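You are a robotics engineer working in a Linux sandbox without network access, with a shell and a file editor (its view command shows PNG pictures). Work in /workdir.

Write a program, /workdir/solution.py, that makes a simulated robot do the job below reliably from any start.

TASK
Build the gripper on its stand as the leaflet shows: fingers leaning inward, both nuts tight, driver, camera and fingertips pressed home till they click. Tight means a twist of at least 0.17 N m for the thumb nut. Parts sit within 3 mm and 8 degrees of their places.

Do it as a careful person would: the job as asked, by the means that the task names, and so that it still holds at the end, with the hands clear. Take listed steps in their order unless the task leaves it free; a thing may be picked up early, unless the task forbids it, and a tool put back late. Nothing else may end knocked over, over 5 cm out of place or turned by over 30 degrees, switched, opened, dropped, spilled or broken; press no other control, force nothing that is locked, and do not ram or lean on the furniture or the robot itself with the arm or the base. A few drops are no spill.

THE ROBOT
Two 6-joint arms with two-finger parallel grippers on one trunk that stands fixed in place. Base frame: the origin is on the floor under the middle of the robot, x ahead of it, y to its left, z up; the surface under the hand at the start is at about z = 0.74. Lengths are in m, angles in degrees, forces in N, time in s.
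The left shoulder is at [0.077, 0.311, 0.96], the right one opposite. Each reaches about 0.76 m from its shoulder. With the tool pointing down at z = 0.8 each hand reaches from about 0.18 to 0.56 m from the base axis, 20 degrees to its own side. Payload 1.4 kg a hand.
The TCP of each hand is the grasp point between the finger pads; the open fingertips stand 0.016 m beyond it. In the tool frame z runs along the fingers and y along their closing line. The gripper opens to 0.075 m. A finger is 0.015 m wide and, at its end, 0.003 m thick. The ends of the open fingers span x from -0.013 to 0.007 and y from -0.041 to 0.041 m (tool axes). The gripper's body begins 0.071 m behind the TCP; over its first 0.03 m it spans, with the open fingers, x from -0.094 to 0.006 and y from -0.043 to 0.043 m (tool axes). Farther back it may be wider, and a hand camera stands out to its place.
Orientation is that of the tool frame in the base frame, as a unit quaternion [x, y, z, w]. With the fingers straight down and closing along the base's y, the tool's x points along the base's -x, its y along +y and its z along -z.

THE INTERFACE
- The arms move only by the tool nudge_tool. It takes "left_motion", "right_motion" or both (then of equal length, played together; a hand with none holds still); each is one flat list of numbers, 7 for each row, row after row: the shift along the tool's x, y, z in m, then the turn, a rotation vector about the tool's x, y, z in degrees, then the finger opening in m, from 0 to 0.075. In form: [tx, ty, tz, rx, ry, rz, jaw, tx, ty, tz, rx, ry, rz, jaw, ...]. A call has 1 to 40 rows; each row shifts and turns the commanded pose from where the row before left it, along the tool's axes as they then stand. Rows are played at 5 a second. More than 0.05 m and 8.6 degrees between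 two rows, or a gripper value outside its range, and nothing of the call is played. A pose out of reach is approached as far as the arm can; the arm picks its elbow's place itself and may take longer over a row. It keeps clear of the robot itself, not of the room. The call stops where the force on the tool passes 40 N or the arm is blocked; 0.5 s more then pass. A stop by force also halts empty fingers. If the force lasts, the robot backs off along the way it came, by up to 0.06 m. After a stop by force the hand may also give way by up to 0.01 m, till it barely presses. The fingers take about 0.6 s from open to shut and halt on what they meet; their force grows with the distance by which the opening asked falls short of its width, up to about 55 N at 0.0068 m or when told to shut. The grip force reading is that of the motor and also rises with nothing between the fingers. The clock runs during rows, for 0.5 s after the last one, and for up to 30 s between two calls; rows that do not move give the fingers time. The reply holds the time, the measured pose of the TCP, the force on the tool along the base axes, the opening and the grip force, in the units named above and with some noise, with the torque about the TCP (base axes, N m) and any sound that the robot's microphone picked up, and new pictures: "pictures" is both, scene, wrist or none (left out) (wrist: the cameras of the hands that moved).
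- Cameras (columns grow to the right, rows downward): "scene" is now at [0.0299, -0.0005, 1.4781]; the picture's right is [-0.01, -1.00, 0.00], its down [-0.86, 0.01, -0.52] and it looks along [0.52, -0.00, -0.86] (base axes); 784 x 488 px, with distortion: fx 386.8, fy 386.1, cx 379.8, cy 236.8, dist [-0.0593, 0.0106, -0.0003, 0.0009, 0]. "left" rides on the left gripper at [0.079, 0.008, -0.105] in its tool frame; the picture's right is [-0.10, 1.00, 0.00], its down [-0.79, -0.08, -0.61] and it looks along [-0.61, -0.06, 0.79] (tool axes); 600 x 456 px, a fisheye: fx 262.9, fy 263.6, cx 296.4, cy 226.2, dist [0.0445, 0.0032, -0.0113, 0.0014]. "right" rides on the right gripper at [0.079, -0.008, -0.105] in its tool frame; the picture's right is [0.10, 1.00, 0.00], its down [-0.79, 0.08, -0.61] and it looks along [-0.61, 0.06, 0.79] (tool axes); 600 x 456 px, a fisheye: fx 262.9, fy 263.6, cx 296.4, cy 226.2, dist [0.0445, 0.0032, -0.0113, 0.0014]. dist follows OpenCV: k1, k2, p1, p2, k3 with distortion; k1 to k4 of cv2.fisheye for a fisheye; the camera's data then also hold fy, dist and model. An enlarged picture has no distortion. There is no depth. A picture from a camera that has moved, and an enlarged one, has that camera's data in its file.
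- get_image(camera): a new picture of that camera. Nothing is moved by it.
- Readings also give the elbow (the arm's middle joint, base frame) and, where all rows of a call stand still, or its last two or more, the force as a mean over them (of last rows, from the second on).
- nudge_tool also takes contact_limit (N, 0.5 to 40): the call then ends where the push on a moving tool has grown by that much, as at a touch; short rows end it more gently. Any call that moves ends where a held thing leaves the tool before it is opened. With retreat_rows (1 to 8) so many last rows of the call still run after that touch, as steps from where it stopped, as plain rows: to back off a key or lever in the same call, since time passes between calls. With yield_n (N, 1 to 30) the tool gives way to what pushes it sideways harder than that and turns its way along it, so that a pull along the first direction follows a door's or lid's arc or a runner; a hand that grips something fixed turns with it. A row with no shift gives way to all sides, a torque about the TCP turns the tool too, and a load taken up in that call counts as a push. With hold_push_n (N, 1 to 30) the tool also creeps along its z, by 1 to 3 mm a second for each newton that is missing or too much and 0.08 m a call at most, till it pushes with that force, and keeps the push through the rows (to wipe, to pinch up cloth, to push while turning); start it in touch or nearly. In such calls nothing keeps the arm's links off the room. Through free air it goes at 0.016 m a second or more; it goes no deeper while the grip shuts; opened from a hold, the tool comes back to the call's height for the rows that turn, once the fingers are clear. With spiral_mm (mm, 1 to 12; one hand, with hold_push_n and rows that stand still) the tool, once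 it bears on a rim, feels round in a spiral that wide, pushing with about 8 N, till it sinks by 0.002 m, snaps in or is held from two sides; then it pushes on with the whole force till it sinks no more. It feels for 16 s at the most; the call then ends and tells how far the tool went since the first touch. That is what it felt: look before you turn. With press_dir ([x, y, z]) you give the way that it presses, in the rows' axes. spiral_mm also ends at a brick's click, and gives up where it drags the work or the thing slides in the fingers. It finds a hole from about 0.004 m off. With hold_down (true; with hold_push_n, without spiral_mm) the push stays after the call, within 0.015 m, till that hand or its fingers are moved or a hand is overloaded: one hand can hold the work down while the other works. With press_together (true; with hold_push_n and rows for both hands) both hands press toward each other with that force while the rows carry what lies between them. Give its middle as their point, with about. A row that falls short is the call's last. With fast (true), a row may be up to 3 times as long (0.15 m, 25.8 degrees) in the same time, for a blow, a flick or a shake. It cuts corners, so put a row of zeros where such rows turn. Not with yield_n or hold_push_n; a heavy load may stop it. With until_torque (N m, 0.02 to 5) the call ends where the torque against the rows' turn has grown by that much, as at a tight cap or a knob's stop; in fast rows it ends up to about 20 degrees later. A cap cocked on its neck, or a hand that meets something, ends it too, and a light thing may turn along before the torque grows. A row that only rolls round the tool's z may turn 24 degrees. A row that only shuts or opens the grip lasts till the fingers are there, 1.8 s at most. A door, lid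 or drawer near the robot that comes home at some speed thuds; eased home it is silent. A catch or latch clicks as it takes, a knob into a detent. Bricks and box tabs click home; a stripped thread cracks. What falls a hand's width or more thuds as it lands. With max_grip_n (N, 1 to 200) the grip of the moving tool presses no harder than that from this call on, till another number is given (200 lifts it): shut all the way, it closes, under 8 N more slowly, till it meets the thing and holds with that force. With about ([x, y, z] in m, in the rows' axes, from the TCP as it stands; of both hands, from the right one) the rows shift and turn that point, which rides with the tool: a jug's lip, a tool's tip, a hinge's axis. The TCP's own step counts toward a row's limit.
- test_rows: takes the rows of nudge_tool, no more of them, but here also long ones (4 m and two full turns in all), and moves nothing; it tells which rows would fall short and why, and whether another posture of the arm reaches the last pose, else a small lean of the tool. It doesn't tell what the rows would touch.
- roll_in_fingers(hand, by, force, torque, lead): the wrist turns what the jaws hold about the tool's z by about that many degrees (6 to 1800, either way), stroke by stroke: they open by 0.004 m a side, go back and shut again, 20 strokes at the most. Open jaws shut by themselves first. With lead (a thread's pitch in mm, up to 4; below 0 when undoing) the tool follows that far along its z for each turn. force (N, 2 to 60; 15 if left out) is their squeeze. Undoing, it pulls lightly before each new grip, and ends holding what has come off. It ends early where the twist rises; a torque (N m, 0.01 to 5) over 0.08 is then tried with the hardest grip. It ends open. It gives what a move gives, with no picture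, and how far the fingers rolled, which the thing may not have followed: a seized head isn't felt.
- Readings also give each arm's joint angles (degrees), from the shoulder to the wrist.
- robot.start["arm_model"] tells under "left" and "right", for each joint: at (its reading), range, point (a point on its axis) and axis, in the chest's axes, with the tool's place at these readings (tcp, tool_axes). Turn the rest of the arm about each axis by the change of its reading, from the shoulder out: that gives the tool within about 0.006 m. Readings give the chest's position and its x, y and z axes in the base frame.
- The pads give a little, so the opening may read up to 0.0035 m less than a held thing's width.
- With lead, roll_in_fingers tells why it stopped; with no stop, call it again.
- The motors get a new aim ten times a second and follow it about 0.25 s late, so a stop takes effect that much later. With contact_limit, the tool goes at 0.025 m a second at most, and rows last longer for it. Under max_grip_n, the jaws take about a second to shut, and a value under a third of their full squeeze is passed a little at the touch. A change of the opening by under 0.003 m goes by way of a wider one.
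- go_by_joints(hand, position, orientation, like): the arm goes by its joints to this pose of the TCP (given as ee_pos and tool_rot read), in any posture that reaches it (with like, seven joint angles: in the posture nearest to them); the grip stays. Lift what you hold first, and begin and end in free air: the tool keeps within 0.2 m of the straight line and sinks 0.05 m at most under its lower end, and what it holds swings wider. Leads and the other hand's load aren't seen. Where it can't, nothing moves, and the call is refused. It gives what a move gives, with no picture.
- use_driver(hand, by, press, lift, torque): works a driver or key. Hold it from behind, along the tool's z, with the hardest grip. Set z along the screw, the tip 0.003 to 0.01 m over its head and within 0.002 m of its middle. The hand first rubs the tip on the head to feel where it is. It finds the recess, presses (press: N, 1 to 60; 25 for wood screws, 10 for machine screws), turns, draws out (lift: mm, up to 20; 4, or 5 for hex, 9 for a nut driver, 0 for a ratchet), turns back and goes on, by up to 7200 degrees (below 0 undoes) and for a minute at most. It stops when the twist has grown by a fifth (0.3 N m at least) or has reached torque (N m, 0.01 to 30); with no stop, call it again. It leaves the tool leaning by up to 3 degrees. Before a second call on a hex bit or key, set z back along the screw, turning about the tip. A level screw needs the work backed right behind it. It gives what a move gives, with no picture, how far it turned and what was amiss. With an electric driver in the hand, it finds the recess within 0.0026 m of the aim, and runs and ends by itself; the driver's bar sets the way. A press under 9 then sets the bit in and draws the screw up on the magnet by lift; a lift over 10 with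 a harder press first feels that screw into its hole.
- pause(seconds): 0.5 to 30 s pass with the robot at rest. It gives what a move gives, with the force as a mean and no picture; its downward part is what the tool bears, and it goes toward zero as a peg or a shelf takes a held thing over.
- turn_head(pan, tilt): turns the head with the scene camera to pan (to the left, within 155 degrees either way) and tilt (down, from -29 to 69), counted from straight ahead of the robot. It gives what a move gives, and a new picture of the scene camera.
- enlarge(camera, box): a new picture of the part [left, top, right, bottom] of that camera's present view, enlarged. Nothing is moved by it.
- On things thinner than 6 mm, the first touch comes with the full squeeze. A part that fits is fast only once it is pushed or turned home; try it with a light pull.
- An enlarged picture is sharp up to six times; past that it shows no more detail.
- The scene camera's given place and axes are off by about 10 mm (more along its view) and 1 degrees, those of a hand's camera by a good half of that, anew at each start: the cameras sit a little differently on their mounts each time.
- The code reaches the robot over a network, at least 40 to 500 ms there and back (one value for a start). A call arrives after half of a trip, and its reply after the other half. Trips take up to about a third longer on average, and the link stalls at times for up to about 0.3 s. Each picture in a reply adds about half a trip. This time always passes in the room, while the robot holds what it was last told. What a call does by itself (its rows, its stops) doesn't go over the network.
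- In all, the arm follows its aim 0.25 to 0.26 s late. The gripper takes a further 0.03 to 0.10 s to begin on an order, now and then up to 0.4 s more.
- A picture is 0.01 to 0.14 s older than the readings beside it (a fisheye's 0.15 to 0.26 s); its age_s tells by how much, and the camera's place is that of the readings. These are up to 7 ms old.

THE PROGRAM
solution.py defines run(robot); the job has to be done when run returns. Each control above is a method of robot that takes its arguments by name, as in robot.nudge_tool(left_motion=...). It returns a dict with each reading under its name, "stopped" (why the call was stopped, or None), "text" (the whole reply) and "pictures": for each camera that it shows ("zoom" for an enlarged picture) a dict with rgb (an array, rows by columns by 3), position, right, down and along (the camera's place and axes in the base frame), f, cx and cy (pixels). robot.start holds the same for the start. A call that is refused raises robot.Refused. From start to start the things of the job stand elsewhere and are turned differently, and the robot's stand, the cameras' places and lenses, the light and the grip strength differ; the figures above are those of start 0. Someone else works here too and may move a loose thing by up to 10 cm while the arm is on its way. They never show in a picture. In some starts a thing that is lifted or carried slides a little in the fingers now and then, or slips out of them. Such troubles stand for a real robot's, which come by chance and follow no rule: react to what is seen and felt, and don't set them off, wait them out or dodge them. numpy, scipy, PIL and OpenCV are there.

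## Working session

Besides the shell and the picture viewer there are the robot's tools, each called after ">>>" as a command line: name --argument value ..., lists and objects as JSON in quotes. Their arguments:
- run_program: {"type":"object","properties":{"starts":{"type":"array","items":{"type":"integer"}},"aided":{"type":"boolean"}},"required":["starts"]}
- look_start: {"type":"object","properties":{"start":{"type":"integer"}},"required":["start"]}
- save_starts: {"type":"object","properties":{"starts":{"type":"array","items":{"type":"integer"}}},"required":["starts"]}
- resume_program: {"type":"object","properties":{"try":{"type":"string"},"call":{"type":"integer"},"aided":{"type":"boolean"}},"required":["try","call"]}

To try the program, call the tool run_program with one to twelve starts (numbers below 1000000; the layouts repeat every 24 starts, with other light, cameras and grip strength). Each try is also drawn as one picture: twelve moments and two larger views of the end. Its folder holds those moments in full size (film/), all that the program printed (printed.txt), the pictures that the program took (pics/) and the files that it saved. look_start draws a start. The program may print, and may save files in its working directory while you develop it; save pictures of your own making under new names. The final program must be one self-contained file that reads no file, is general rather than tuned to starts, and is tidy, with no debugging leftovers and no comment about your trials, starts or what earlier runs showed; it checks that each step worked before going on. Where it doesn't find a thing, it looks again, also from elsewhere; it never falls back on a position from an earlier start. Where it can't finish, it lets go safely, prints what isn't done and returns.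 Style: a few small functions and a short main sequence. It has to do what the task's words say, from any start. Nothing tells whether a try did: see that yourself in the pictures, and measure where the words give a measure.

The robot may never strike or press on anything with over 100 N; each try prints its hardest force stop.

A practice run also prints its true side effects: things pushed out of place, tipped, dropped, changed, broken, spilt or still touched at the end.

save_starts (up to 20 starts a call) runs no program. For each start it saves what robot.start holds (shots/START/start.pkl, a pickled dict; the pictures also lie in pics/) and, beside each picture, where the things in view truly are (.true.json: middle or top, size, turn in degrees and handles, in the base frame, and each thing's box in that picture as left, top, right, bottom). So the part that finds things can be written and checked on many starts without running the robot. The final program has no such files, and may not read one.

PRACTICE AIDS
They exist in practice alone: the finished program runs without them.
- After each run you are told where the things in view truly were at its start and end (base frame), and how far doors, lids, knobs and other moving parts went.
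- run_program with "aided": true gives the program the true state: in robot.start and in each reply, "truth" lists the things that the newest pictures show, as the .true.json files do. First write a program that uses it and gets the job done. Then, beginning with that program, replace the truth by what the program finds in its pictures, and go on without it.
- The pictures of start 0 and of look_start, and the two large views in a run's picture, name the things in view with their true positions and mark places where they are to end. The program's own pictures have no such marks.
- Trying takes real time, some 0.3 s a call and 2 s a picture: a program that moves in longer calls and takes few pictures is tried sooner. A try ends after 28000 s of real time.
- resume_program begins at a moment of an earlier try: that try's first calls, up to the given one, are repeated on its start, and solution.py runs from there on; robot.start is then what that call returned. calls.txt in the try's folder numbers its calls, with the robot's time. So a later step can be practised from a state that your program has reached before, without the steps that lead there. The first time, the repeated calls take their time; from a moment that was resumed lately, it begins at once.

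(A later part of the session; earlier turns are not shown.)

```bash
cd /workdir && cat src/c_models.py src/d_view.py
```

```text
# ---------------------------------------------------------------- the kit (mm, from the middle of each underside)

SIDES = (1, -1)


def socket(x, y, length, width, z0, z1):
    return [box(x, y, length + 5.9, width + 5.9, z0, z1), box(x, y, length, width, z0, z1 - 1, hole=True),
            box(x, y, length, width, z1 - 1, z1, -0.95, hole=True)]


def pin(x, radius, z0, z1):
    return [rod(x, 0, radius, z0, z1 - 1), rod(x, 0, radius, z1 - 1, z1, 0.9)]


def stand_solids():
    solids = [box(0, -10, 190, 120, 0, 9.7, bevel=1.7), rod(0, 0, 40, 9.7, 18),
              box(0, 0, 150.3, 56.4, 18, 25.6, bevel=1.4), rod(0, 0, 20, 25.6, 38),
              rod(0, 0, 16.5, 25.6, 36.4, hole=True), rod(0, 0, 16.5, 36.4, 38, -1.45, hole=True),
              box(0, -46, 52, 29.6, 9.7, 44, bevel=1.4),
              *socket(-37, 0, 16.85, 40.7, 25.6, 34.9), *socket(0, -46, 44.8, 22.8, 44, 52.9)]
    for s in SIDES:
        solids += [box(s * 66.5, 0, 17.1, 30.2, 25.6, 70.1, bevel=1.4), *pin(s * 66, 2.9, 70.1, 105.9)]
        solids += [rod(s * 84, y, 3.9, 9.7, 11.1) for y in (-59, 39)]
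    return solids


def pinion_solids():
    tooth = [(r, s * w, z) for r, w in ((7, 1.34), (9.92, 1.34), (11.8, 0.52)) for s in SIDES for z in (0, 7.4)]
    tooth += [(7, 0, 9.65), (10.6, 0, 9.65)]
    return [rod(0, 0, 7.7, 0, 9.6), *pin(0, 6.55, 9.6, 22), rod(0, 0, 3.24, 0, 22, hole=True),
            *(Solid(apply(flat(0, 0, 0, 18 + 36 * k), tooth)) for k in range(10))]


def slider_solids():
    tooth = np.array([(s * w, y, z) for y, w in ((12.42, 2.22), (8.15, 0.68)) for s in SIDES for z in (2, 9.87)])
    return [box(0, 0, 18, 40.7, 0, 9.87, bevel=0.7), box(0, 0, 12, 16, 9.87, 33.5), box(0, 0, 12, 16, 33.5, 35, 1.5),
            box(-28, 16.385, 38, 7.93, 0, 9.87, bevel=0.7),
            *(Solid(tooth - EX * (13.06 + 2 * np.pi * k)) for k in range(6))]


def finger_solids():
    return [box(0, 0, 22, 26, 0, 19.6), Solid(square(-8.9, 10.95, -10.9, 10.9, 19.6) + square(-19, -5, -10, 10, 54)),
            box(-12, 0, 8, 14, 54, 66), box(-12, 0, 8, 14, 66, 67.5, 1)]


BODY = {kind: Body(solids) for kind, solids in {
    "stand": stand_solids(),
    "leaflet": [Solid(square(-212.5, 212.5, 0, 1, 1) + square(-212.5, 212.5, 147, 148, 266)),
                Solid(square(-205, 205, 3, 187, 0) + square(-205, 205, 146, 147, 260), drawn=False)],
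    "driver": [box(0, 0, 16.1, 40, 0, 28, bevel=1.3), *(box(0, y, 13.8, 1.9, 28, 32.8) for y in range(-15, 16, 6))],
    "motor": [rod(0, 0, 16, 0, 25.9), rod(0, 0, 15.93, 25.9, 43.7), *pin(0, 5.95, 43.7, 48), *pin(0, 3, 48, 64)],
    "channel": [box(0, 0, 150, 55.7, 0, 15.6, bevel=0.66), box(0, 0, 112.3, 42.2, 5.1, 15.6, hole=True),
                *(rod(x, 0, r, 0, 15.6, hole=True) for x, r in ((-66, 3.55), (0, 6.6), (66, 3.55)))],
    "pinion": pinion_solids(),
    "slider": slider_solids(),
    "cover": [box(0, 0, 150, 56, 0, 7.9), *(box(s * 36.5, 0, 30.9, 17.4, 0, 7.9, hole=True) for s in SIDES),
              *(rod(x, 0, r, 0, 7.9, hole=True) for x, r in ((-66, 3.4), (0, 7.2), (66, 3.4)))],
    "nut": [rod(0, 0, 7.1, 0, 4.3), rod(0, 0, 11.85, 4.3, 14, bevel=0.6), rod(0, 0, 3.2, 0, 14, hole=True)],
    "finger": finger_solids(),
    "fingertip": [box(0, 0, 15, 21, 0, 21.9), box(0, 0, 15, 21, 21.9, 25.9, 2.5)],
    "camera": [box(0, 0, 44, 22, 0, 25.9, bevel=1.65), *(rod(s * 12, 0, 6.5, 25.9, 28.7) for s in SIDES)],
}.items()}

# The turn in degrees after which a part looks the same; 0 for a round part.
PERIOD = {"stand": 360, "leaflet": 360, "driver": 180, "motor": 0, "channel": 180, "pinion": 36, "slider": 360,
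          "cover": 180, "nut": 0, "finger": 360, "fingertip": 180, "camera": 180}


def jaw_body(side):
    """One finger of the robot, in the tool frame with the grip shut."""
    cuts = [[(front, side * inner, z), (front, side * thick, z), (back, side * inner, z), (back, side * thin, z)]
            for z, front, back, inner, thick, thin in
            ((12.7, 5.5, -4.9, -0.1, 2.8, 2.8), (-14.3, 6.5, -27.6, 0.4, 7.0, 4.0),
             (-54.7, 8.5, -58.5, 1.8, 21.3, 14.8), (-67.8, 9.2, -75.0, 2.4, 21.0, 14.8))]
    return Body([Solid(cuts[k] + cuts[k + 1], drawn=k < 2) for k in range(3)], step=1.0)


JAWS = [jaw_body(side) for side in SIDES]
PALM = Body([box(-44, 0, 100, 96, -102, -70), rod(-44, 0, 34, -200, -102), box(40, 0, 90, 30, -128, -108)], step=50)
LENS = Body([box(82, 0, 28, 42, -124, -94)], step=50)
PLATFORM = Body([box(41, 0, 234, 820, 700, 895), rod(-40, 0, 30, 895, 1450)], step=500)


def hand_scene(tool, opening, traced=False):
    jaws = [(jaw, tool @ pose(EY * side * opening / 2), traced) for jaw, side in zip(JAWS, SIDES)]
    return jaws + [(PALM, tool, False)]




# ---------------------------------------------------------------- pictures and fitting shapes to them

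class View:
    """One picture with its lens."""

    def __init__(self, picture):
        self.rgb = np.asarray(picture["rgb"])
        self.height, self.width = self.rgb.shape[:2]
        self.model, self.dist = picture.get("model"), picture.get("dist")
        self.focal = np.array([picture["f"], picture.get("fy", picture["f"])])
        self.centre = np.array([picture["cx"], picture["cy"]]) - 0.5
        axes = np.array([picture["right"], picture["down"], picture["along"]]).T
        self.told = pose(picture["position"], Rotation.from_matrix(axes).as_matrix())
        self.tone = cv2.GaussianBlur(100 * np.log(self.rgb.astype(np.float32) + 40), (0, 0), 0.7)
        self.grains = {}

    def project(self, points):
        """Pixels of points given in the camera's frame."""
        points = np.asarray(points, float)
        if self.model == "fisheye":
            off = np.maximum(np.hypot(points[..., :1], points[..., 1:2]), 1e-9)
            angle = np.arctan2(off, points[..., 2:])
            bent = 1 + sum(k * np.minimum(angle, 1.4) ** (2 * i + 2) for i, k in enumerate(self.dist))
            return points[..., :2] / off * angle * bent * self.focal + self.centre
        at = points[..., :2] / np.maximum(points[..., 2:], 1e-3)
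        if self.model == "radial":
            k1, k2, p1, p2, k3 = self.dist
            x, y = at[..., :1], at[..., 1:]
            r2 = np.minimum(x * x + y * y, 2.5)
            at = at * (1 + k1 * r2 + k2 * r2 ** 2 + k3 * r2 ** 3) + np.concatenate(
                [2 * p1 * x * y + p2 * (r2 + 2 * x * x), p1 * (r2 + 2 * y * y) + 2 * p2 * x * y], -1)
        return at * self.focal + self.centre

    def shows(self, pixels, border=4):
        inside = (pixels > border).all(-1) & (pixels < np.array([self.width, self.height]) - 1 - border).all(-1)
        if self.model == "fisheye":
            inside &= np.linalg.norm(pixels - self.centre, axis=-1) < 1.13 * self.focal[0] - border
        return inside

    def cover(self, scene):
        """A mask of the pixels that the bodies of a scene cover."""
        mask = np.zeros((self.height, self.width), np.uint8)
        for body, frame, _ in scene:
            for solid in body.filled:
                corners = apply(frame, solid.corners)
                if corners[:, 2].min() > 0.005:
                    cv2.fillConvexPoly(mask, cv2.convexHull((8 * self.project(corners)).astype(np.int32)), 1, shift=3)
        return mask

    def grain(self, shrink):
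        """The direction and sureness of the edge at each pixel of the shrunk picture."""
        if shrink not in self.grains:
            small = cv2.resize(self.tone, None, fx=1 / shrink, fy=1 / shrink, interpolation=cv2.INTER_AREA)
            dx, dy = (cv2.Sobel(small, cv2.CV_32F, *order) / 8 for order in ((1, 0), (0, 1)))
            xx, yy, xy = (dx * dx).sum(2), (dy * dy).sum(2), (dx * dy).sum(2)
            size = np.sqrt(xx + yy) + 1e-6
            self.grains[shrink] = np.dstack([xx - yy, 2 * xy]) / (size * (size + 6))[..., None]
        return self.grains[shrink]


def sample(image, pixels):
    at = np.ascontiguousarray(pixels, np.float32).reshape(len(pixels), -1, 2)
    out = cv2.remap(image, at, None, cv2.INTER_LINEAR, borderMode=cv2.BORDER_REPLICATE)
    return out.reshape(pixels.shape[:-1] + image.shape[2:])


class Trace:
    """The edges that one view should show. A scene is a list of (body, pose in the camera, traced)."""

    def __init__(self, view, scene):
        self.view, self.pieces = view, []
        for index, (body, frame, traced) in enumerate(scene):
            if not traced:
                continue
            numbers, points = body.edges_from(inv(frame)[:3, 3])
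            sharp = apply(frame, body.points[numbers])
            pixels = view.project(sharp)
            stride = view.project(sharp + body.along[numbers] @ frame[:3, :3].T * MM) - pixels
            cell = np.column_stack([pixels // 2.5, np.arctan2(*stride.T) % np.pi // 0.8])
            scale = view.focal[0] * MM / np.linalg.norm(sharp, axis=1)
            seen = np.flatnonzero(view.shows(pixels) & (sharp[:, 2] > 0.01)
                                  & (np.linalg.norm(stride, axis=1) > 0.2 * scale))
            for other, there, _ in scene:
                seen = seen[~other.hides(apply(inv(there), sharp[seen]), inv(there)[:3, 3])]
            seen = seen[np.unique(cell[seen], axis=0, return_index=True)[1]]
            self.pieces.append((index, numbers[seen], points[seen], body.along[numbers[seen]]))
        self.owner = np.concatenate([np.full(len(p[1]), p[0]) for p in self.pieces])

    def pixels(self, scene, slide=0.0):
        return self.view.project(np.vstack([apply(scene[index][1], points + slide * along)
                                            for index, _, points, along in self.pieces]))

    def aim(self, scene):
        self.origin = self.pixels(scene)
        self.tangent = unit(self.pixels(scene, 0.1 * MM) - self.origin)
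        self.normal = self.tangent[:, ::-1] * (1, -1)

    def search(self, scene, reach):
        """Lists the strongest steps in tone across each edge, within reach (pixels)."""
        self.aim(scene)
        stride = max(0.5, reach / 14)
        across = np.arange(-reach - 1.5, reach + 1.6, stride)
        spots = (self.origin[:, None, None] + across[:, None, None] * self.normal[:, None, None]
                 + np.array([-1.5, 0, 1.5])[:, None] * self.tangent[:, None, None])
        profile = sample(self.view.tone, spots).mean(2)
        step = np.linalg.norm(profile[:, 2:] - profile[:, :-2], axis=2) / (2 * stride)
        before, here, after = step[:, :-2], step[:, 1:-1], step[:, 2:]
        strength = np.where((here > before) & (here >= after) & (here > 1.6), here, 0)
        place = across[2:-2] + stride * (after - before) / np.maximum(2 * (2 * here - before - after), 1e-6)
        best = np.argsort(-strength, axis=1)[:, :4]
        self.strength = np.take_along_axis(strength, best, 1)
        self.place = np.where(self.strength > 0, np.take_along_axis(place, best, 1), 1e3)

    def moved(self, scene):
        return ((self.pixels(scene) - self.origin) * self.normal).sum(1)

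    def match(self, scene, spread):
        """For each edge point: how far off its likeliest step lies, and the trust in that step."""
        off = self.place - self.moved(scene)[:, None]
        trust = self.strength / (self.strength + 4) * np.exp(-0.5 * np.minimum(off / spread, 30) ** 2)
        best = trust.argmax(1)[:, None]
        return np.take_along_axis(off, best, 1)[:, 0], np.take_along_axis(trust, best, 1)[:, 0]

    def best_shift(self, scene, reach):
        """The shift in the picture, within reach (pixels), at which the edges fit best, and how well."""
        self.aim(scene)
        shrink = max(1, round(reach / 13))
        some = slice(None, None, max(1, len(self.origin) // 250))
        nx, ny = self.normal[some].T
        span = np.arange(-int(reach / shrink), int(reach / shrink) + 1)
        shifts = np.stack(np.meshgrid(span, span), -1).reshape(-1, 2)
        found = sample(self.view.grain(shrink), ((self.origin[some] + 0.5) / shrink - 0.5)[:, None] + shifts)
        score = np.einsum("nsk,nk->s", found, np.column_stack([nx * nx - ny * ny, 2 * nx * ny])) / len(nx)
        return shifts[score.argmax()] * shrink, float(score.max())


class Fit:
    """Finds the numbers x for which the scenes of layout(x), one for each view, fit the pictures.

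    doubt is how far each number may be from zero; reach is how far off (pixels) the edges may lie at first,
    after a search by plain shifts of up to sweep pixels."""

    def __init__(self, views, layout, doubt, reach=6.0, sweep=0.0, start=None):
        self.views, self.layout, self.doubt = views, layout, np.asarray(doubt, float)
        self.x = np.zeros(len(doubt)) if start is None else np.array(start, float)
        self.quality, self.spread = 0.0, np.diag(self.doubt ** 2)
        if not self.retrace():
            return
        if sweep:
            shifts = [t.best_shift(s, sweep)[0] for t, s in zip(self.traces, layout(self.x))]
            for _ in range(2):
                self.improve([(t.normal @ by - t.moved(s), np.full(len(t.normal), 2 / len(t.normal)))
                              for t, s, by in zip(self.traces, layout(self.x), shifts)], max(1.0, sweep / 16))
            if not self.retrace():
                return
        while reach > 2.5:
            self.settle(reach, 2)
            reach *= 0.6
        if self.retrace():
            self.settle(2.5, 3)
            self.settle(1.8, 4)
            self.agree = [abs(t.match(s, 0.8)[0]) < 0.8 for t, s in zip(self.traces, layout(self.x))]
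            self.quality = float(np.concatenate(self.agree).mean())

    def retrace(self):
        self.traces = [Trace(view, scene) for view, scene in zip(self.views, self.layout(self.x))]
        return all(len(trace.owner) >= 8 for trace in self.traces)

    def settle(self, reach, rounds):
        for trace, scene in zip(self.traces, self.layout(self.x)):
            trace.search(scene, reach)
        for _ in range(rounds):
            self.improve([t.match(s, reach / 2.5) for t, s in zip(self.traces, self.layout(self.x))], reach / 1.5)

    def improve(self, matches, noise):
        def moved(x):
            return np.concatenate([t.moved(s) for t, s in zip(self.traces, self.layout(x))])

        here = moved(self.x)
        slopes = np.column_stack([(moved(self.x + 1e-3 * step) - here) * 1e3 for step in np.diag(self.doubt)])
        off, trust = (np.concatenate(column) for column in zip(*matches))
        weighted = slopes.T * trust / noise ** 2
        spread = np.linalg.inv(weighted @ slopes + np.eye(len(self.x)))
        self.x = self.x + self.doubt * (spread @ (weighted @ off - self.x / self.doubt))
        self.spread = spread * np.outer(self.doubt, self.doubt)


def nudged(frame, x, about=(0, 0, 0)):
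    """The frame shifted by x[:3] and turned by x[3:6] about a point, all in its own axes."""
    return frame @ pose(np.add(about, x[:3]), rot(x[3:6])) @ pose(np.negative(about))
```

```bash
cd /workdir && cat src/e_find.py src/f_arm.py
```

```text
# ---------------------------------------------------------------- finding things on the mat

DEG = np.radians(1)
CELL = 2.5 * MM
GROUND = np.dstack(np.broadcast_arrays(np.arange(-0.1, 1, CELL)[:, None], np.arange(-1, 1, CELL), TABLE_Z))

# Against the mat: lightness, red less green and blue less green (logarithms), and the patch's area in mm2.
LOOKS = {"stand": (-0.2, 0.23, 0.1, 23000), "channel": (0.16, 0.24, 0.11, 8400), "cover": (-0.6, 0.2, 0.1, 8000),
         "slider": (-0.38, -0.16, 0.43, 2000), "camera": (-0.44, 0.65, 0.04, 2000),
         "fingertip": (-0.22, 0.5, -0.31, 1000), "nut": (-0.3, 0.3, -0.37, 770), "pinion": (-0.55, 0.24, -0.36, 670),
         "finger": (0.17, 0.21, 0.07, 1460), "motor": (-0.2, 0.21, 0.03, 1050), "driver": (-0.65, -0.27, -0.16, 650)}


class Thing:
    def __init__(self, kind, frame):
        self.kind, self.body, self.frame = kind, BODY[kind], frame
        self.loose = kind not in ("stand", "leaflet")

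    @property
    def middle(self):
        return apply(self.frame, self.body.middle)


def scene_of(things, camera, traced=True):
    back = inv(camera)
    return [(thing.body, back @ thing.frame, traced) for thing in things]


class TopView:
    """A picture laid flat on the table, as colours relative to the mat."""

    def __init__(self, view, camera):
        self.view, self.camera = view, camera
        points = apply(inv(camera), GROUND)
        self.pixels = view.project(points)
        seen = view.shows(self.pixels) & (points[..., 2] > 0)
        tone = cv2.GaussianBlur(np.log(sample(view.rgb, self.pixels).astype(np.float32) + 12), (0, 0), 0.6)
        hue = tone[..., ::2] - tone[..., 1:2]
        green = seen & (hue[..., 0] < -0.15) & (hue[..., 1] < 0.12) & (np.hypot(*GROUND.T[:2]).T < 0.7)
        self.mat = seen & (np.linalg.norm(hue - (np.median(hue[green], 0) if green.any() else 9), axis=2) < 0.1)
        weight = cv2.erode(self.mat.astype(np.uint8), np.ones((5, 5)))
        tone -= cv2.blur(tone * weight[..., None], (51, 51)) / (cv2.blur(1.0 * weight, (51, 51))[..., None] + 1e-6)
        self.colour = np.dstack([tone.mean(2), tone[..., ::2] - tone[..., 1:2]])
        self.inside = np.zeros_like(weight)
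        wide = cv2.findNonZero(cv2.morphologyEx(weight, cv2.MORPH_OPEN, np.ones((9, 9))))
        if wide is not None:
            cv2.fillConvexPoly(self.inside, cv2.convexHull(wide), 1)
        self.inside = seen & (self.inside > 0)

    def spots(self, kind, known):
        """Where the middle of such a part may be, the likeliest first, leaving out the known scene."""
        *colour, area = LOOKS[kind]
        way = unit(np.array(colour[1:]))
        along, across = self.colour[..., 1:] @ way, self.colour[..., 1:] @ (way[1], -way[0])
        taken = sample(cv2.dilate(self.view.cover(known), np.ones((3, 3))), self.pixels) > 0
        mask = (self.inside & ~taken & (along > 0.13) & (abs(across) < 0.05 + 0.35 * along)).astype(np.float32)
        size = 0.45 * np.sqrt(area) * MM / CELL
        near = cv2.GaussianBlur(mask, (0, 0), size)
        peak = near - cv2.GaussianBlur(near, (0, 0), 1.7 * size)
        tops = np.argwhere((peak > 0.1) & (peak == cv2.dilate(peak, np.ones((int(2 * size) * 2 + 1,) * 2))))
        mean = cv2.GaussianBlur(self.colour * mask[..., None], (0, 0), size)
        found, eye = [], self.camera[:3, 3]
        for at in map(tuple, tops):
            odd = norm([*((mean[at] / near[at] - colour) / (0.2, 0.1, 0.08)), np.log(peak[at] / 0.35) / 0.25])
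            found.append((odd, GROUND[at] + (eye - GROUND[at]) * 0.7 * BODY[kind].middle[2] / (eye[2] - TABLE_Z)))
        return [spot for odd, spot in sorted(found, key=lambda item: item[0]) if odd < 5.5]


def slid(frame, x):
    """The frame shifted by x[:3] and turned by x[3] about the vertical."""
    return pose(frame[:3, 3] + x[:3], rot(EZ * x[3]) @ frame[:3, :3])


def recognise(view, camera, kind, spot, known, rest=np.eye(4)):
    """The pose in which such a part, lying near the spot, fits the picture best, and how well it fits."""
    body, back = BODY[kind], inv(camera)
    scale = view.focal[0] / norm(spot - camera[:3, 3])
    sweep = scale * (0.006 + 0.3 * body.radius)
    period = 360 if tilt_of(rest) > 1 else PERIOD[kind] or 1
    hiding = [(other, frame, False) for other, frame, _ in known]
    tried = []
    for yaw in np.arange(0, period, 4 if kind in ("channel", "cover") else 10):
        frame = flat(*spot[:2], TABLE_Z, yaw) @ pose(-apply(rest, body.middle) * (1, 1, 0)) @ rest
        trace = Trace(view, [(body, back @ frame, True)])
        if len(trace.owner) > 20:
            tried.append((trace.best_shift([(body, back @ frame, True)], sweep)[1], frame))
    best = (0.0, None)
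    for _, frame in sorted(tried, key=lambda item: -item[0])[:4]:
        fit = Fit([view], lambda x: [[(body, back @ slid(frame, x), True)] + hiding],
                  [0.02, 0.02, 0.001, 0.2], max(5, sweep / 4), sweep)
        sight = frame[:3, 3] - camera[:3, 3]
        best = max(best, (fit.quality, shifted(slid(frame, fit.x), -sight * fit.x[2] / sight[2])), key=lambda item: item[0])
    return best


def level(camera, frame):
    """The camera's pose, changed as little as it takes to make a thing that it saw stand flat on the table."""
    axis = np.cross(frame[:3, 2], EZ)
    turned = pose(camera[:3, 3], rot(axis) @ camera[:3, :3])
    return shifted(turned, EZ * (TABLE_Z - (turned @ inv(camera) @ frame)[2, 3]))


# ---------------------------------------------------------------- one arm, and how far its readings are off

OPEN = 0.075
MOUNT = {"left": pose((0.079, 0.008, -0.105), rot(np.radians((-28.43, -31.39, 91.75)))),
         "right": pose((0.079, -0.008, -0.105), rot(np.radians((-30.58, -27.70, 81.06))))}

# How far off things may be: each joint always, each joint in one posture, and the bench's place and turn.
ARM_DOUBT = np.r_[[2.5 * DEG] * 6, np.radians((0.3, 0.4, 0.5, 0.6, 0.5, 0.5)), 0.012, 0.012, 0.003, 0.7 * DEG]


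class Trouble(Exception):
    """A step did not work."""


def twist(frame):
    return np.r_[frame[:3, 3], rotvec(frame)]


class Arm:
    """Moves one arm. Poses named reading or command are the motors'; all others are true ones."""

    def __init__(self, robot, hand):
        self.robot, self.hand = robot, hand
        self.error, self.doubt = np.zeros(len(ARM_DOUBT)), np.diag(ARM_DOUBT ** 2)
        self.mount, self.mount_quality = MOUNT[hand], 0.3
        self.held, self.hold = None, None
        self.joints = joints_of(robot.start, hand)
        self.take(robot.start)
        self.command, self.jaw, self.anchored = self.reading, min(self.width, OPEN), False

    def take(self, reply):
        joints = joints_of(reply, self.hand)
        kept = np.r_[[1] * 6, [np.exp(-0.004 - norm(joints - self.joints))] * 6, [1] * 4]
        self.error = self.error * kept
        self.doubt = self.doubt * np.outer(kept, kept) + np.diag((1 - kept ** 2) * ARM_DOUBT ** 2)
        self.reply, self.joints, self.width = reply, joints, reply[self.hand + "_width"]
        self.reading = pose(reply[self.hand + "_ee_pos"], Rotation.from_quat(reply[self.hand + "_tool_rot"]).as_matrix())
        return reply

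    def truly(self, joints, error=None):
        """Where the tool is at these joint readings."""
        error = self.error if error is None else error
        return flat(*error[12:15], error[15] / DEG) @ links(self.hand, joints + error[:6] + error[6:12])[-1]

    def solve(self, tools):
        """The joint readings that bring the tool to these poses, and the room that the joints have left."""
        bench = flat(*self.error[12:15], self.error[15] / DEG)
        return solve_joints(self.hand, inv(bench) @ tools, self.error[:6] + self.error[6:12])

    def aim(self, tool):
        return links(self.hand, self.solve(tool)[0])[-1]

    def tool_with(self, error):
        return self.truly(self.joints, error) @ inv(links(self.hand, self.joints)[-1]) @ self.reading

    @property
    def tool(self):
        return self.tool_with(self.error)

    @property
    def camera(self):
        return self.tool @ self.mount

    @property
    def goal(self):
        """The true pose that the present command stands for."""
        return self.truly(solve_joints(self.hand, self.command)[0])

    def camera_slopes(self):
        back = inv(self.camera)
        return np.column_stack([twist(back @ self.tool_with(self.error + step) @ self.mount) * 1e5
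                                for step in np.eye(len(self.error)) * 1e-5])

    def camera_doubt(self):
        slopes = self.camera_slopes()
        return slopes @ self.doubt @ slopes.T

    def learn(self, camera, spread):
        """Takes in where a picture showed the camera to be."""
        slopes, before = self.camera_slopes(), self.camera_doubt()
        gain = self.doubt @ slopes.T @ np.linalg.inv(before)
        for _ in range(3):
            self.error = self.error + gain @ twist(inv(self.camera) @ camera)
        self.doubt = self.doubt - gain @ (before - spread) @ gain.T

    def own_scene(self):
        """The hand and what it holds, as they stand in the way of its camera."""
        tool = inv(self.mount)
        return hand_scene(tool, self.width) + ([(self.held.body, tool @ self.hold, False)] if self.held else [])

    def rows(self, commands):
        """Rows to these commands, rounded as the robot rounds them."""
        rows = []
        for target in commands:
            start, (distance, angle) = self.command, apart(self.command, target)
            count = 1 + int(max(distance / 0.048, angle / 8.4))
            for share in np.arange(1, count + 1) / count:
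                step = inv(self.command) @ between(start, target, share)
                shift, turn = step[:3, 3].round(4), np.degrees(rotvec(step)).round(2)
                self.command = self.command @ pose(shift, rot(np.radians(turn)))
                rows.append([*shift, *turn, self.jaw])
        return rows

    def line(self, tool, stride):
        """Rows straight to a pose, none longer than stride."""
        start, end = self.command, self.aim(tool)
        count = 1 + int(apart(start, end)[0] / stride)
        return self.rows([between(start, end, k / count) for k in range(1, count + 1)])

    def wait(self, count, jaw=None):
        self.jaw = self.jaw if jaw is None else round(float(np.clip(jaw, 0, OPEN)), 4)
        return [[0, 0, 0, 0, 0, 0, self.jaw]] * count

    def play(self, rows, pictures=None, **options):
        """Plays the rows; gives the reason if they were cut short."""
        for first in range(0, len(rows), 40):
            if pictures and first + 40 >= len(rows):
                options["pictures"] = pictures
            motion = [float(value) for row in rows[first:first + 40] for value in row]
            stopped = self.take(self.robot.nudge_tool(**{self.hand + "_motion": motion}, **options))["stopped"]
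            if stopped:
                rest = self.reading[2, 3] - self.command[2, 3]
                way = self.command[:3, :3] @ np.sum(rows[-4:], 0)[:3]
                on_line = "row's line" in stopped and abs(way[2]) > 1e-4
                self.command = shifted(self.command, way * rest / way[2]) if on_line else self.reading
                self.anchored = False
                return stopped
        return None

    def anchor(self):
        """Makes the robot's command the same as ours again. The hand has to be in free air."""
        if not self.anchored:
            try:
                self.take(self.robot.go_by_joints(
                    hand=self.hand, position=self.command[:3, 3].tolist(),
                    orientation=Rotation.from_matrix(self.command[:3, :3]).as_quat().tolist()))
                self.anchored = not self.reply["stopped"]
            except self.robot.Refused as refusal:
                note("anchor refused", refusal)  #DEV
                pass
```

```bash
cd /workdir && cat src/g_plan.py src/h_bench.py src/y_dev.py lib.py t11.py
```

```text
# ---------------------------------------------------------------- choosing grasps and ways

PAD = np.array([0, 0, 8 * MM])
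ROOMY = 0.03
ROUND = range(0, 360, 15)
ACROSS_X, ACROSS_Y = (90, 270), (0, 180)

# Where the pads may take each part: point (mm), ways to face, width (mm), and a cost for the poorer ones.
GRIPS = {
    "driver": [((0, y, z), ACROSS_X, 16, abs(y) / 8 + (z - 20) / 5) for y in (0, 12, -12) for z in (20, 25)]
              + [((0, 0, z), ACROSS_Y, 40, (z - 20) / 5) for z in (20, 25)],
    "motor": [((0, 0, z), ROUND, 32, (z - 28) / 8) for z in (28, 36)],
    "channel": [((x, 0, 11), ACROSS_Y, 55.7, (x / 20) ** 2) for x in (0, 18, -18, 36, -36, 60, -60)],
    "pinion": [((0, 0, 19), range(0, 360, 12), 13.1, 0)],
    "slider": [((0, 0, 23), ACROSS_X, 12, 0), ((0, 0, 23), ACROSS_Y, 16, 0.5)],
    "cover": [((x, 0, 9), ACROSS_Y, 56, (x / 20) ** 2) for x in (0, 18, -18, 36, -36, 60, -60)],
    "nut": [((0, 0, 12.5), ROUND, 23.7, 0)],
    "finger": [((-2, 0, 32), ACROSS_Y, 21.2, 0), ((-6, 0, 42), ACROSS_Y, 20.6, 0.5), ((-12, 0, 63.5), ACROSS_X, 8, 1.5)],
    "fingertip": [((0, 0, 14), ACROSS_X, 15, 0), ((0, 0, 14), ACROSS_Y, 21, 0)],
    "camera": [((0, 0, 20), ACROSS_X, 44, 0)] + [((x, 0, 20), ACROSS_Y, 22, abs(x) / 8) for x in (0, 12, -12)],
}


class Grasp:
    """A pose of the tool in a part's frame."""

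    def __init__(self, point, yaw, pitch, width, cost):
        self.point, self.pitch, self.width, self.cost = np.multiply(point, MM), pitch, width * MM, cost
        self.tool = flat(*self.point, yaw) @ pose(matrix=rot(EY * np.radians(180 - pitch))) @ pose(-PAD)


GRASPS = {kind: [Grasp(point, yaw, pitch, width, cost) for point, yaws, width, cost in grips for yaw in yaws
                 for pitch in (-20, -10, 0, 10, 18, 25, 32, 39, 45, 50, 55, 60)] for kind, grips in GRIPS.items()}


def clearance(arm, tool, opening, things, joints=None, load=None):
    """The least gap between the arm and the things, the robot's own platform and, but for the fingers, the table."""
    movers = [(body, frame, 0.0 if body in JAWS else 0.004) for body, frame, _ in hand_scene(tool, opening)]
    movers += [(LENS, tool, 0.002)] + ([(load[0], tool @ load[1], 0.0)] if load else [])
    elbow, wrist, hub = (frame[:3, 3] for frame in links(arm.hand, arm.solve(tool)[0] if joints is None else joints)[2:5])
    bones = np.vstack([np.linspace(elbow, wrist, 7), hub])
    gap = min([ROOMY] + [apply(frame, body.corners)[:, 2].min() - TABLE_Z for body, frame, spare in movers if spare])
    for other, there, shy in [(t.body, t.frame, 0.0) for t in things] + [(PLATFORM, pose(arm.error[12:15]), 0.012)]:
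        back, middle = inv(there), apply(there, other.middle)
        gap = other.gap(apply(back, bones), gap + 0.05) - 0.05
        for body, frame, spare in movers:
            if norm(apply(frame, body.middle) - middle) < body.radius + other.radius + gap:
                gap = other.gap(apply(back @ frame, body.probes), gap + spare + shy)
                gap = body.gap(apply(inv(frame) @ there, other.probes), gap) - spare - shy
    return gap


def strain(arm, tools, rise):
    """A cost for working at these poses and that far above them: infinite out of reach."""
    above = tools.copy()
    above[..., 2, 3] += rise
    room = np.minimum(arm.solve(tools)[1], arm.solve(above)[1] + 2)
    lean = np.degrees(np.arccos(np.clip(-0.985 * tools[..., 2, 2] - 0.174 * tools[..., 2, 0], -1, 1)))
    return np.where(room > 3, (lean / 25) ** 2 + (np.maximum(18 - room, 0) / 10) ** 2, np.inf)


class Site:
    """The poses in which a part may lie at one end of a move, with the cost of each grasp there."""

    def __init__(self, arms, grasps, frames, things, spare, rise, weight=1.0):
        self.arms, self.grasps, self.frames, self.things = arms, grasps, np.array(frames), things
        self.spare, self.rise, self.checked = spare, rise, set()
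        self.tools = self.frames[None] @ np.array([grasp.tool for grasp in grasps])[:, None]
        self.cost = weight * (np.array([strain(arm, self.tools, rise) for arm in arms])
                              + np.array([grasp.cost for grasp in grasps])[:, None] / 2)

    def check(self, *choice):
        """Adds the cost of a tight spot to one choice (arm, grasp, frame); false if that had not been done yet."""
        if choice in self.checked:
            return True
        self.checked.add(choice)
        opening = min(self.grasps[choice[1]].width + self.spare, OPEN)
        gap = ROOMY
        for rise in (0, self.rise / 2, self.rise):
            if gap > MM:
                gap = min(gap, clearance(self.arms[choice[0]], shifted(self.tools[choice[1:]], EZ * rise),
                                         opening, self.things))
        self.cost[choice] += (max(6 * MM - gap, 0) / (2.5 * MM)) ** 2 if gap > MM else np.inf
        return False


class Move:
    def __init__(self, site, choice, cost):
        self.arm, self.grasp, self.frame = site.arms[choice[0]], site.grasps[choice[1]], site.frames[choice[2]]
        self.cost = cost


def cheapest(costs):
    return tuple(map(int, np.unravel_index(costs.argmin(), costs.shape)))


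def direct_move(source, target):
    """The best way to take a part from the one pose of source to one of target, or None."""
    while True:
        total = source.cost + target.cost
        choice = cheapest(total)
        if np.isinf(total[choice]):
            return None
        if source.check(*choice[:2], 0) and target.check(*choice):
            return Move(target, choice, total[choice])


def relay_move(source, relay, target):
    """The first half of the best way with a stop on the mat, or None."""
    for _ in range(400):
        there, onward = source.cost + relay.cost, relay.cost + target.cost.min(2, keepdims=True)
        total = there.min((0, 1)) + onward.min((0, 1))
        stop = int(total.argmin())
        if np.isinf(total[stop]):
            break
        first, second = cheapest(there[..., stop]), cheapest(onward[..., stop])
        if all([source.check(*first, 0), target.check(*second, *cheapest(target.cost[second])),
                relay.check(*first, stop), relay.check(*second, stop)]):
            return Move(relay, (*first, stop), total[stop])
    return None


def raised(arm, joints, height, outward):
    """Joint readings with the tool at least that high, drawn in as far as that takes."""
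    tool = arm.truly(joints)
    away = unit((tool[:3, 3] - ARM_BASE[arm.hand]) * (1, 1, 0))
    tools = np.array([shifted(tool, EZ * max(height - tool[2, 3], 0) + away * (outward - back))
                      for back in np.arange(0, 0.25, 0.01)])
    found, room = arm.solve(tools)
    return found[np.minimum(room, 4).argmax()]


def spaced(arm, corners):
    """Joint readings along straight legs between the corners, about one row apart."""
    way = [corners[0]]
    for a, b in zip(corners, corners[1:]):
        tools = [links(arm.hand, q)[-1] for q in np.linspace(a, b, 5)]
        length = sum(max(d / 0.04, angle / 7.5) for d, angle in map(apart, tools, tools[1:]))
        if length > 0.01:
            way += list(np.linspace(a, b, 2 + int(length))[1:])
    return way


def find_way(arm, end, things):
    """Joint readings that lead from the present command to those of end, clear of everything."""
    start = solve_joints(arm.hand, arm.command)[0]
    load = arm.held and (arm.held.body, arm.hold)

    def gap(joints):
        tool = arm.truly(joints)
        lowest = apply(tool @ load[1], load[0].corners)[:, 2].min() if load else apply(tool, 2 * PAD)[2]
        return min(clearance(arm, tool, max(arm.width, arm.jaw), things, joints, load), lowest - TABLE_Z)

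    wanted, best = min(0.022, 0.8 * gap(start), 0.8 * gap(end)) - MM, (-np.inf, None)
    for outward in (0, 0.07, -0.08):
        for height in TABLE_Z + np.array([0, 0.09, 0.12, 0.15, 0.18, 0.21, 0.25, 0.3]):
            way = spaced(arm, [start, raised(arm, start, height, outward), raised(arm, end, height, outward), end])
            least = ROOMY
            for a, b in zip(way, way[1:]):
                if least > best[0]:
                    least = min(least, gap((a + b) / 2), gap(b))
            if least >= wanted:
                return way
            best = max(best, (least, way), key=lambda item: item[0])
    note("tight way", best[0], wanted)  #DEV
    if best[0] < min(wanted, 0) - 2 * MM:
        raise Trouble("there is no clear way for the arm")
    return best[1]


# ---------------------------------------------------------------- what the robot knows of the bench

KIT = {"channel": 1, "cover": 1, "slider": 2, "camera": 1, "fingertip": 2, "nut": 2, "pinion": 1,
       "finger": 2, "motor": 1, "driver": 1}
PARKED = np.radians((78, 0, 8, 75, 0, 0))
SURE = 0.6


class Bench:
    def __init__(self, robot):
        self.robot, self.arms = robot, [Arm(robot, hand) for hand in HANDS]
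        self.lenses = {name: View(picture) for name, picture in robot.start["pictures"].items()}
        self.things, self.stand, self.head_error = [], None, np.eye(4)
        self.mat = np.zeros(GROUND.shape[:2], bool)

    def missing(self):
        known = [thing.kind for thing in self.things] + [arm.held.kind for arm in self.arms if arm.held]
        return [kind for kind in KIT if known.count(kind) < KIT[kind]]

    def besides(self, thing):
        return [other for other in self.things if other is not thing]

    def zoom(self, name, camera, points, margin):
        """An enlarged picture of these points, with a margin (m) round them."""
        lens, points = self.lenses[name], apply(inv(camera), np.atleast_2d(points))
        pixels, size = lens.project(points), np.array([lens.width, lens.height])
        shape = size / lens.width if name == "scene" else np.ones(2)
        wide = (np.ptp(pixels, axis=0) + 2 * margin * lens.focal / norm(points.mean(0))) / shape
        span = shape * np.clip(wide.max(), lens.width / 6, (size / shape).min() - 2)
        corner = np.clip((pixels.min(0) + pixels.max(0) - span) / 2, 0, size - span)
        reply = self.robot.enlarge(camera=name, box=[int(value) for value in (*corner, *(corner + span))])
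        return View(reply["pictures"]["zoom"])

    def find_stand(self, view):
        """Finds the stand, and by it the true height and tilt of the head's camera, and the leaflet behind it."""
        for spot in TopView(view, view.told).spots("stand", [])[:5]:
            quality, frame = recognise(view, view.told, "stand", spot, [])
            if quality > 0.4:
                near = self.zoom("scene", view.told, apply(frame, BODY["stand"].corners), 0.015)
                fit = Fit([near], lambda x: [[(BODY["stand"], inv(view.told) @ nudged(frame, x), True)]],
                          [0.02] * 3 + [2 * DEG] * 3, 18, 12)
                note("stand", quality, fit.quality)  #DEV
                if fit.quality > SURE:
                    camera = level(view.told, nudged(frame, fit.x))
                    frame = camera @ inv(view.told) @ nudged(frame, fit.x)
                    self.stand = Thing("stand", flat(*frame[:2, 3], TABLE_Z, yaw_of(frame)))
                    self.things, self.head_error = [self.stand], inv(view.told) @ camera
                    quality, frame = max((recognise(view, camera, "leaflet", apply(frame, (x, 0.28, 0.1)), [])
                                          for x in (-0.1, 0.1)), key=lambda found: found[0])
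                    self.things += [Thing("leaflet", frame)] if quality > SURE else []
                    return

    def search(self, name, view, camera, hiding=()):
        """Looks for the missing parts in one picture, and forgets parts whose places it shows bare."""
        top = TopView(view, camera)
        self.mat |= top.mat
        for thing in [thing for thing in self.things if thing.loose]:
            place = (sample(view.cover(scene_of([thing], camera)), top.pixels) > 0) & top.inside
            if place.sum() > 30 and (np.linalg.norm(top.colour[place], axis=1) < 0.16).mean() > 0.75:
                note("gone", thing.kind)  #DEV
                self.things.remove(thing)
        for kind in self.missing():
            for spot in top.spots(kind, scene_of(self.things, camera) + list(hiding))[:KIT[kind] + 2]:
                if kind in self.missing() and all(norm((t.middle - spot)[:2]) > 0.012 for t in self.things):
                    near = self.zoom(name, camera, spot, 1.2 * BODY[kind].radius + 0.02)
                    quality, frame = recognise(near, camera, kind, spot, scene_of(self.things, camera) + list(hiding))
                    note("search", name, kind, spot * 1000, quality)  #DEV
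                    if quality > SURE:
                        self.things.append(Thing(kind, frame))

    def survey(self, pan=None):
        reply = self.robot.get_image(camera="scene") if pan is None else self.robot.turn_head(pan=pan, tilt=60)
        view = View(reply["pictures"]["scene"])
        if self.stand is None:
            self.find_stand(view)
        elif pan is not None:
            fit = Fit([view], lambda x: [scene_of(self.things, view.told @ nudged(self.head_error, x))],
                      [0.01] * 3 + [0.7 * DEG] * 3, 5, 12)
            self.head_error = nudged(self.head_error, fit.x * (fit.quality > 0.5))
        if self.stand is not None:
            self.search("scene", view, view.told @ self.head_error)

    def find_mount(self, arm, view):
        """Finds how the hand's camera sits, from the outlines of the fingers."""
        fits = [Fit([view], lambda x: [hand_scene(inv(nudged(MOUNT[arm.hand], x)), arm.width, True)],
                    [0.004, 0.004, 0.007] + [0.2 * DEG] * 3, 9, 26, (0, 0, z, 0, 0, 0))
                for z in np.arange(-15, 16, 6) * MM]
        fit = max(fits, key=lambda fit: fit.quality)
        note("mount", arm.hand, fit.x[:3] * 1000, fit.x[3:] / DEG, fit.quality)  #DEV
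        if fit.quality > arm.mount_quality:
            arm.mount, arm.mount_quality = nudged(MOUNT[arm.hand], fit.x), fit.quality

    def landmarks(self, arm):
        things = [thing for thing in self.things if thing.kind != "leaflet"]
        things.sort(key=lambda thing: thing.loose * norm(thing.middle - arm.tool[:3, 3] + 0.05 * EZ))
        return things[:sum(not thing.loose for thing in things) + 8]

    def locate(self, arm, view):
        """Finds where the hand truly is from a picture of its camera; false if the picture does not tell."""
        camera, root, own, things = arm.camera, np.linalg.cholesky(arm.camera_doubt()), arm.own_scene(), self.landmarks(arm)
        blur = view.focal[0] * (norm(root[3:5]) + norm(root[:2]) / 0.25) / 1.5

        def layout(x):
            return [scene_of(things, nudged(camera, root @ x)) + own]

        best = Fit([view], layout, np.ones(6), np.clip(blur, 5, 12), np.clip(2.5 * blur, 8, 50))
        for start in np.random.default_rng(0).normal(size=(14, 6)) * np.linspace(1, 3, 14)[:, None]:
            if best.quality < SURE:
                best = max(best, Fit([view], layout, np.full(6, 2.0), 12, 40, start), key=lambda fit: fit.quality)
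        note_fix(arm, view, layout, best, root, camera)  #DEV
        if best.quality > 0.47:
            arm.learn(nudged(camera, root @ best.x), root @ best.spread @ root.T)
        return best.quality > 0.47

    def look(self, arm, rows):
        """Plays the rows, takes a picture with the hand's camera and finds the hand's place by it."""
        stopped = arm.play(rows + arm.wait(2), "wrist")
        if stopped:
            raise Trouble("the arm was stopped on its way: " + stopped)
        view = View(arm.reply["pictures"][arm.hand])
        if arm.mount_quality < 0.5 and not arm.held:
            self.find_mount(arm, view)
        self.locate(arm, view)
        return view

    def refit(self, arm, view, thing, sweep=0.008):
        """Corrects a thing's place from the hand's picture; gives how well it fits."""
        back, hiding = inv(arm.camera), scene_of(self.besides(thing), arm.camera, False) + arm.own_scene()
        scale = view.focal[0] / norm(apply(back, thing.middle))
        fits = [Fit([view], lambda x: [[(thing.body, back @ slid(thing.frame, x), True)] + hiding],
                    [0.003, 0.003, 0.0002, 4 * DEG], max(4, 0.002 * scale), wide * scale) for wide in (0, sweep)]
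        fit = max(fits, key=lambda fit: fit.quality)
        note("refit", thing.kind, fit.x[:3] * 1000, fit.x[3] / DEG, [f.quality for f in fits])  #DEV
        if fit.quality > 0.5:
            thing.frame = slid(thing.frame, fit.x)
        return fit.quality

    def inspect(self, arm, goal):
        """A close look at the held part and at its place; gives how well the part fits."""
        body, camera, root = arm.held.body, arm.camera, np.linalg.cholesky(arm.camera_doubt())
        view = self.zoom(arm.hand, camera, np.vstack([apply(frame, body.corners) for frame in (goal, arm.tool @ arm.hold)]),
                         max(0.012, 0.05 - body.radius))
        things, own, back = self.landmarks(arm), arm.own_scene()[:-1], inv(arm.mount)

        def layout(x):
            return [[(body, nudged(back, x[6:], PAD) @ arm.hold, True)] + scene_of(things, nudged(camera, root @ x[:6])) + own]

        def held_quality(fit):
            mine = fit.traces[0].owner == 0
            return fit.agree[0][mine].mean() if fit.quality and mine.sum() > 20 else 0.0

        scale = view.focal[0] / 0.14
        doubt = np.r_[[1] * 6, arm.hold_doubt]
        fit = Fit([view], layout, doubt, 2 * MM * scale)
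        note_fix(arm, view, layout, fit, root, camera)  #DEV
        note("  held", held_quality(fit), fit.x[6:9] * 1000, fit.x[9:] / DEG)  #DEV
        if fit.quality > 0.45:
            arm.learn(nudged(camera, root @ fit.x[:6]), root @ fit.spread[:6, :6] @ root.T)
            arm.hold = nudged(np.eye(4), fit.x[6:], PAD) @ arm.hold
        return held_quality(fit)

    def way_rows(self, arm, joints):
        arm.anchor()
        return arm.rows([links(arm.hand, q)[-1] for q in find_way(arm, joints, self.things)[1:]])

    def park(self, arm, swing=PARKED[0]):
        joints = np.r_[swing * np.sign(ARM_BASE[arm.hand][1]), PARKED[1:]]
        if abs(arm.joints - joints).max() > 4 * DEG:
            arm.play(self.way_rows(arm, joints))

    def travel(self, arm, tool, jaw=None):
        """Brings the hand to a pose in free air, with the other arm out of its way, and looks from there."""
        for other in self.arms:
            if other is not arm:
                self.park(other)
        arm.wait(0, jaw)
        return self.look(arm, self.way_rows(arm, arm.solve(tool)[0]))
import pickle, time, sys, traceback
np.set_printoptions(precision=2,suppress=True,linewidth=250)
DEV={'out':None,'t':0,'fix':[],'n':0,'calls':0,'pics':0,'t0':time.time(),'truth':None}
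def note(*a):
    print(f"[{DEV['calls']} {DEV['t']:.0f}s]",' '.join(' '.join((f'{v:.2f}' if isinstance(v,float) else str(np.array(v)) if isinstance(v,list) and v and isinstance(v[0],float) else str(v)).split()) for v in a),file=DEV['out'] or sys.stdout,flush=True)
def note_fix(arm,view,layout,fit,root,camera):
    x=root@fit.x[:6];DEV['n']+=1
    note('fix',DEV['n'],arm.hand,view.model or 'zoom',fit.quality,x[:3]*1000,x[3:]/DEG)
    DEV['fix'].append(dict(hand=arm.hand,q=arm.joints,reading=arm.reading,cmd=arm.command,mount=arm.mount,cam=nudged(camera,x),quality=fit.quality,zoom=view.model!='fisheye',held=arm.held and arm.held.kind,F=arm.reply[arm.hand+'_ft_force'],spread=root@fit.spread[:6,:6]@root.T))
    note_fit(view,layout(fit.x)[0],DEV['n'])
def note_fit(view,scene,name):
    if DEV['out'] is None: return
    tr=Trace(view,scene);im=(255*(view.rgb/255.)**.75).astype(np.uint8)
    if len(tr.owner):
        tr.search(scene,2.5);off,_=tr.match(scene,.8)
        for p,e in zip(tr.origin,off): cv2.circle(im,(int(round(p[0])),int(round(p[1]))),0 if view.model else 1,(0,255,0) if abs(e)<.8 else (255,0,0),-1)
    cv2.imwrite(f'f{name}.jpg',im[::-1,::-1,::-1],[1,92])
class Spy:
    def __init__(s,robot):
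        s.robot,s.start,s.Refused=robot,robot.start,robot.Refused;DEV['out']=open('out.txt','w');DEV['raw']=open('raw.txt','w')
    def __getattr__(s,name):
        def call(**kw):
            r=getattr(s.robot,name)(**kw);DEV['calls']+=1;DEV['t']=r.get('time',DEV['t']);DEV['pics']+=len(r.get('pictures') or ());DEV['truth']=r.get('truth') or DEV['truth']
            extra=[l for l in r['text'].split('\n') if l and not l.startswith(('left_','right_','chest','head','time','right joints','left joints'))] if name not in('enlarge','get_image') else []
            extra=[l for l in extra if 'picture' not in l and 'camera' not in l]
            if extra: note('   >>',name,[l[:150] for l in extra])
            print(DEV['calls'],name,{k:(v if 'motion' not in k else len(v)//7) for k,v in kw.items()},r['text'].replace('\n',' | '),file=DEV['raw'],flush=True)
            return r
        return call
def dev_end():
    pickle.dump(DEV['fix'],open('fix.pkl','wb'));note('END pics',DEV['pics'],'real',time.time()-DEV['t0'],'cpu',time.process_time())
import json,os,pickle,sys,time,glob
for _f in sorted(glob.glob('/workdir/src/[a-y]_*.py')): exec(compile(open(_f).read(),_f,'exec'))
np.set_printoptions(precision=2,suppress=True,linewidth=200)
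D=np.radians(1)
_s=open('/workdir/pm.py').read();exec(_s[_s.index('def draw'):_s.index('def tool_of')])
def truthpose(t):
    n=t['name'].split()[-1];T=flat(*t['centre'],t['yaw'])@pose(-BODY[n].middle);T[2,3]=t['foot_top_z'][0];return n,T
exec(open('lib.py').read())
O=pickle.load(open('tmp/jawobs.pkl','rb'));LAY=pickle.load(open('tmp/layouts24.pkl','rb'))
class R: pass
_n=note;note=lambda *a:None
for s in range(24):
    r=R();r.start=pickle.load(open(f'shots/{s}/start.pkl','rb'));b=Bench(r);b.things=[Thing(*x) for x in LAY[s]];line=[]
    for k,a in enumerate(b.arms):
        t=time.time();b.find_mount(a,b.lenses[a.hand]);o=O[2*s+k];e=(a.mount@inv(nudged(o['X0'],o['x'])))
        b.locate(a,b.lenses[a.hand]);d=apart(a.tool,a.reading)
        line+=[a.mount_quality,e[:3,3]*1000,'fix',DEV['fix'][-1]['quality'],d[0]*1000,d[1],'t',time.time()-t,'|']
    _n(s,*line)
# tip height
L=pickle.load(open('runs/010_start7/log.pkl','rb'));r=R();r.start=pickle.load(open(f'shots/7/start.pkl','rb'));b=Bench(r);b.things=[Thing(*x) for x in LAY[7]];b.things[0].frame=flat(.435,-.05,.74,-90);a=b.arms[1];b.find_mount(a,b.lenses['right']);b.locate(a,b.lenses['right'])
for _,p in L:
    if p.get('pictures'):
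        a.take(p);b.locate(a,View(p['pictures']['right']));_n(DEV['fix'][-1]['quality'],'tcp',a.tool[:3,3]*1000,'read',(a.tool-a.reading)[:3,3]*1000,rotvec(a.tool@inv(a.reading))/D,'tip',apply(a.tool,JAWS[0].corners)[:,2].min()*1000-740,'F',p['right_ft_force'][2])
```

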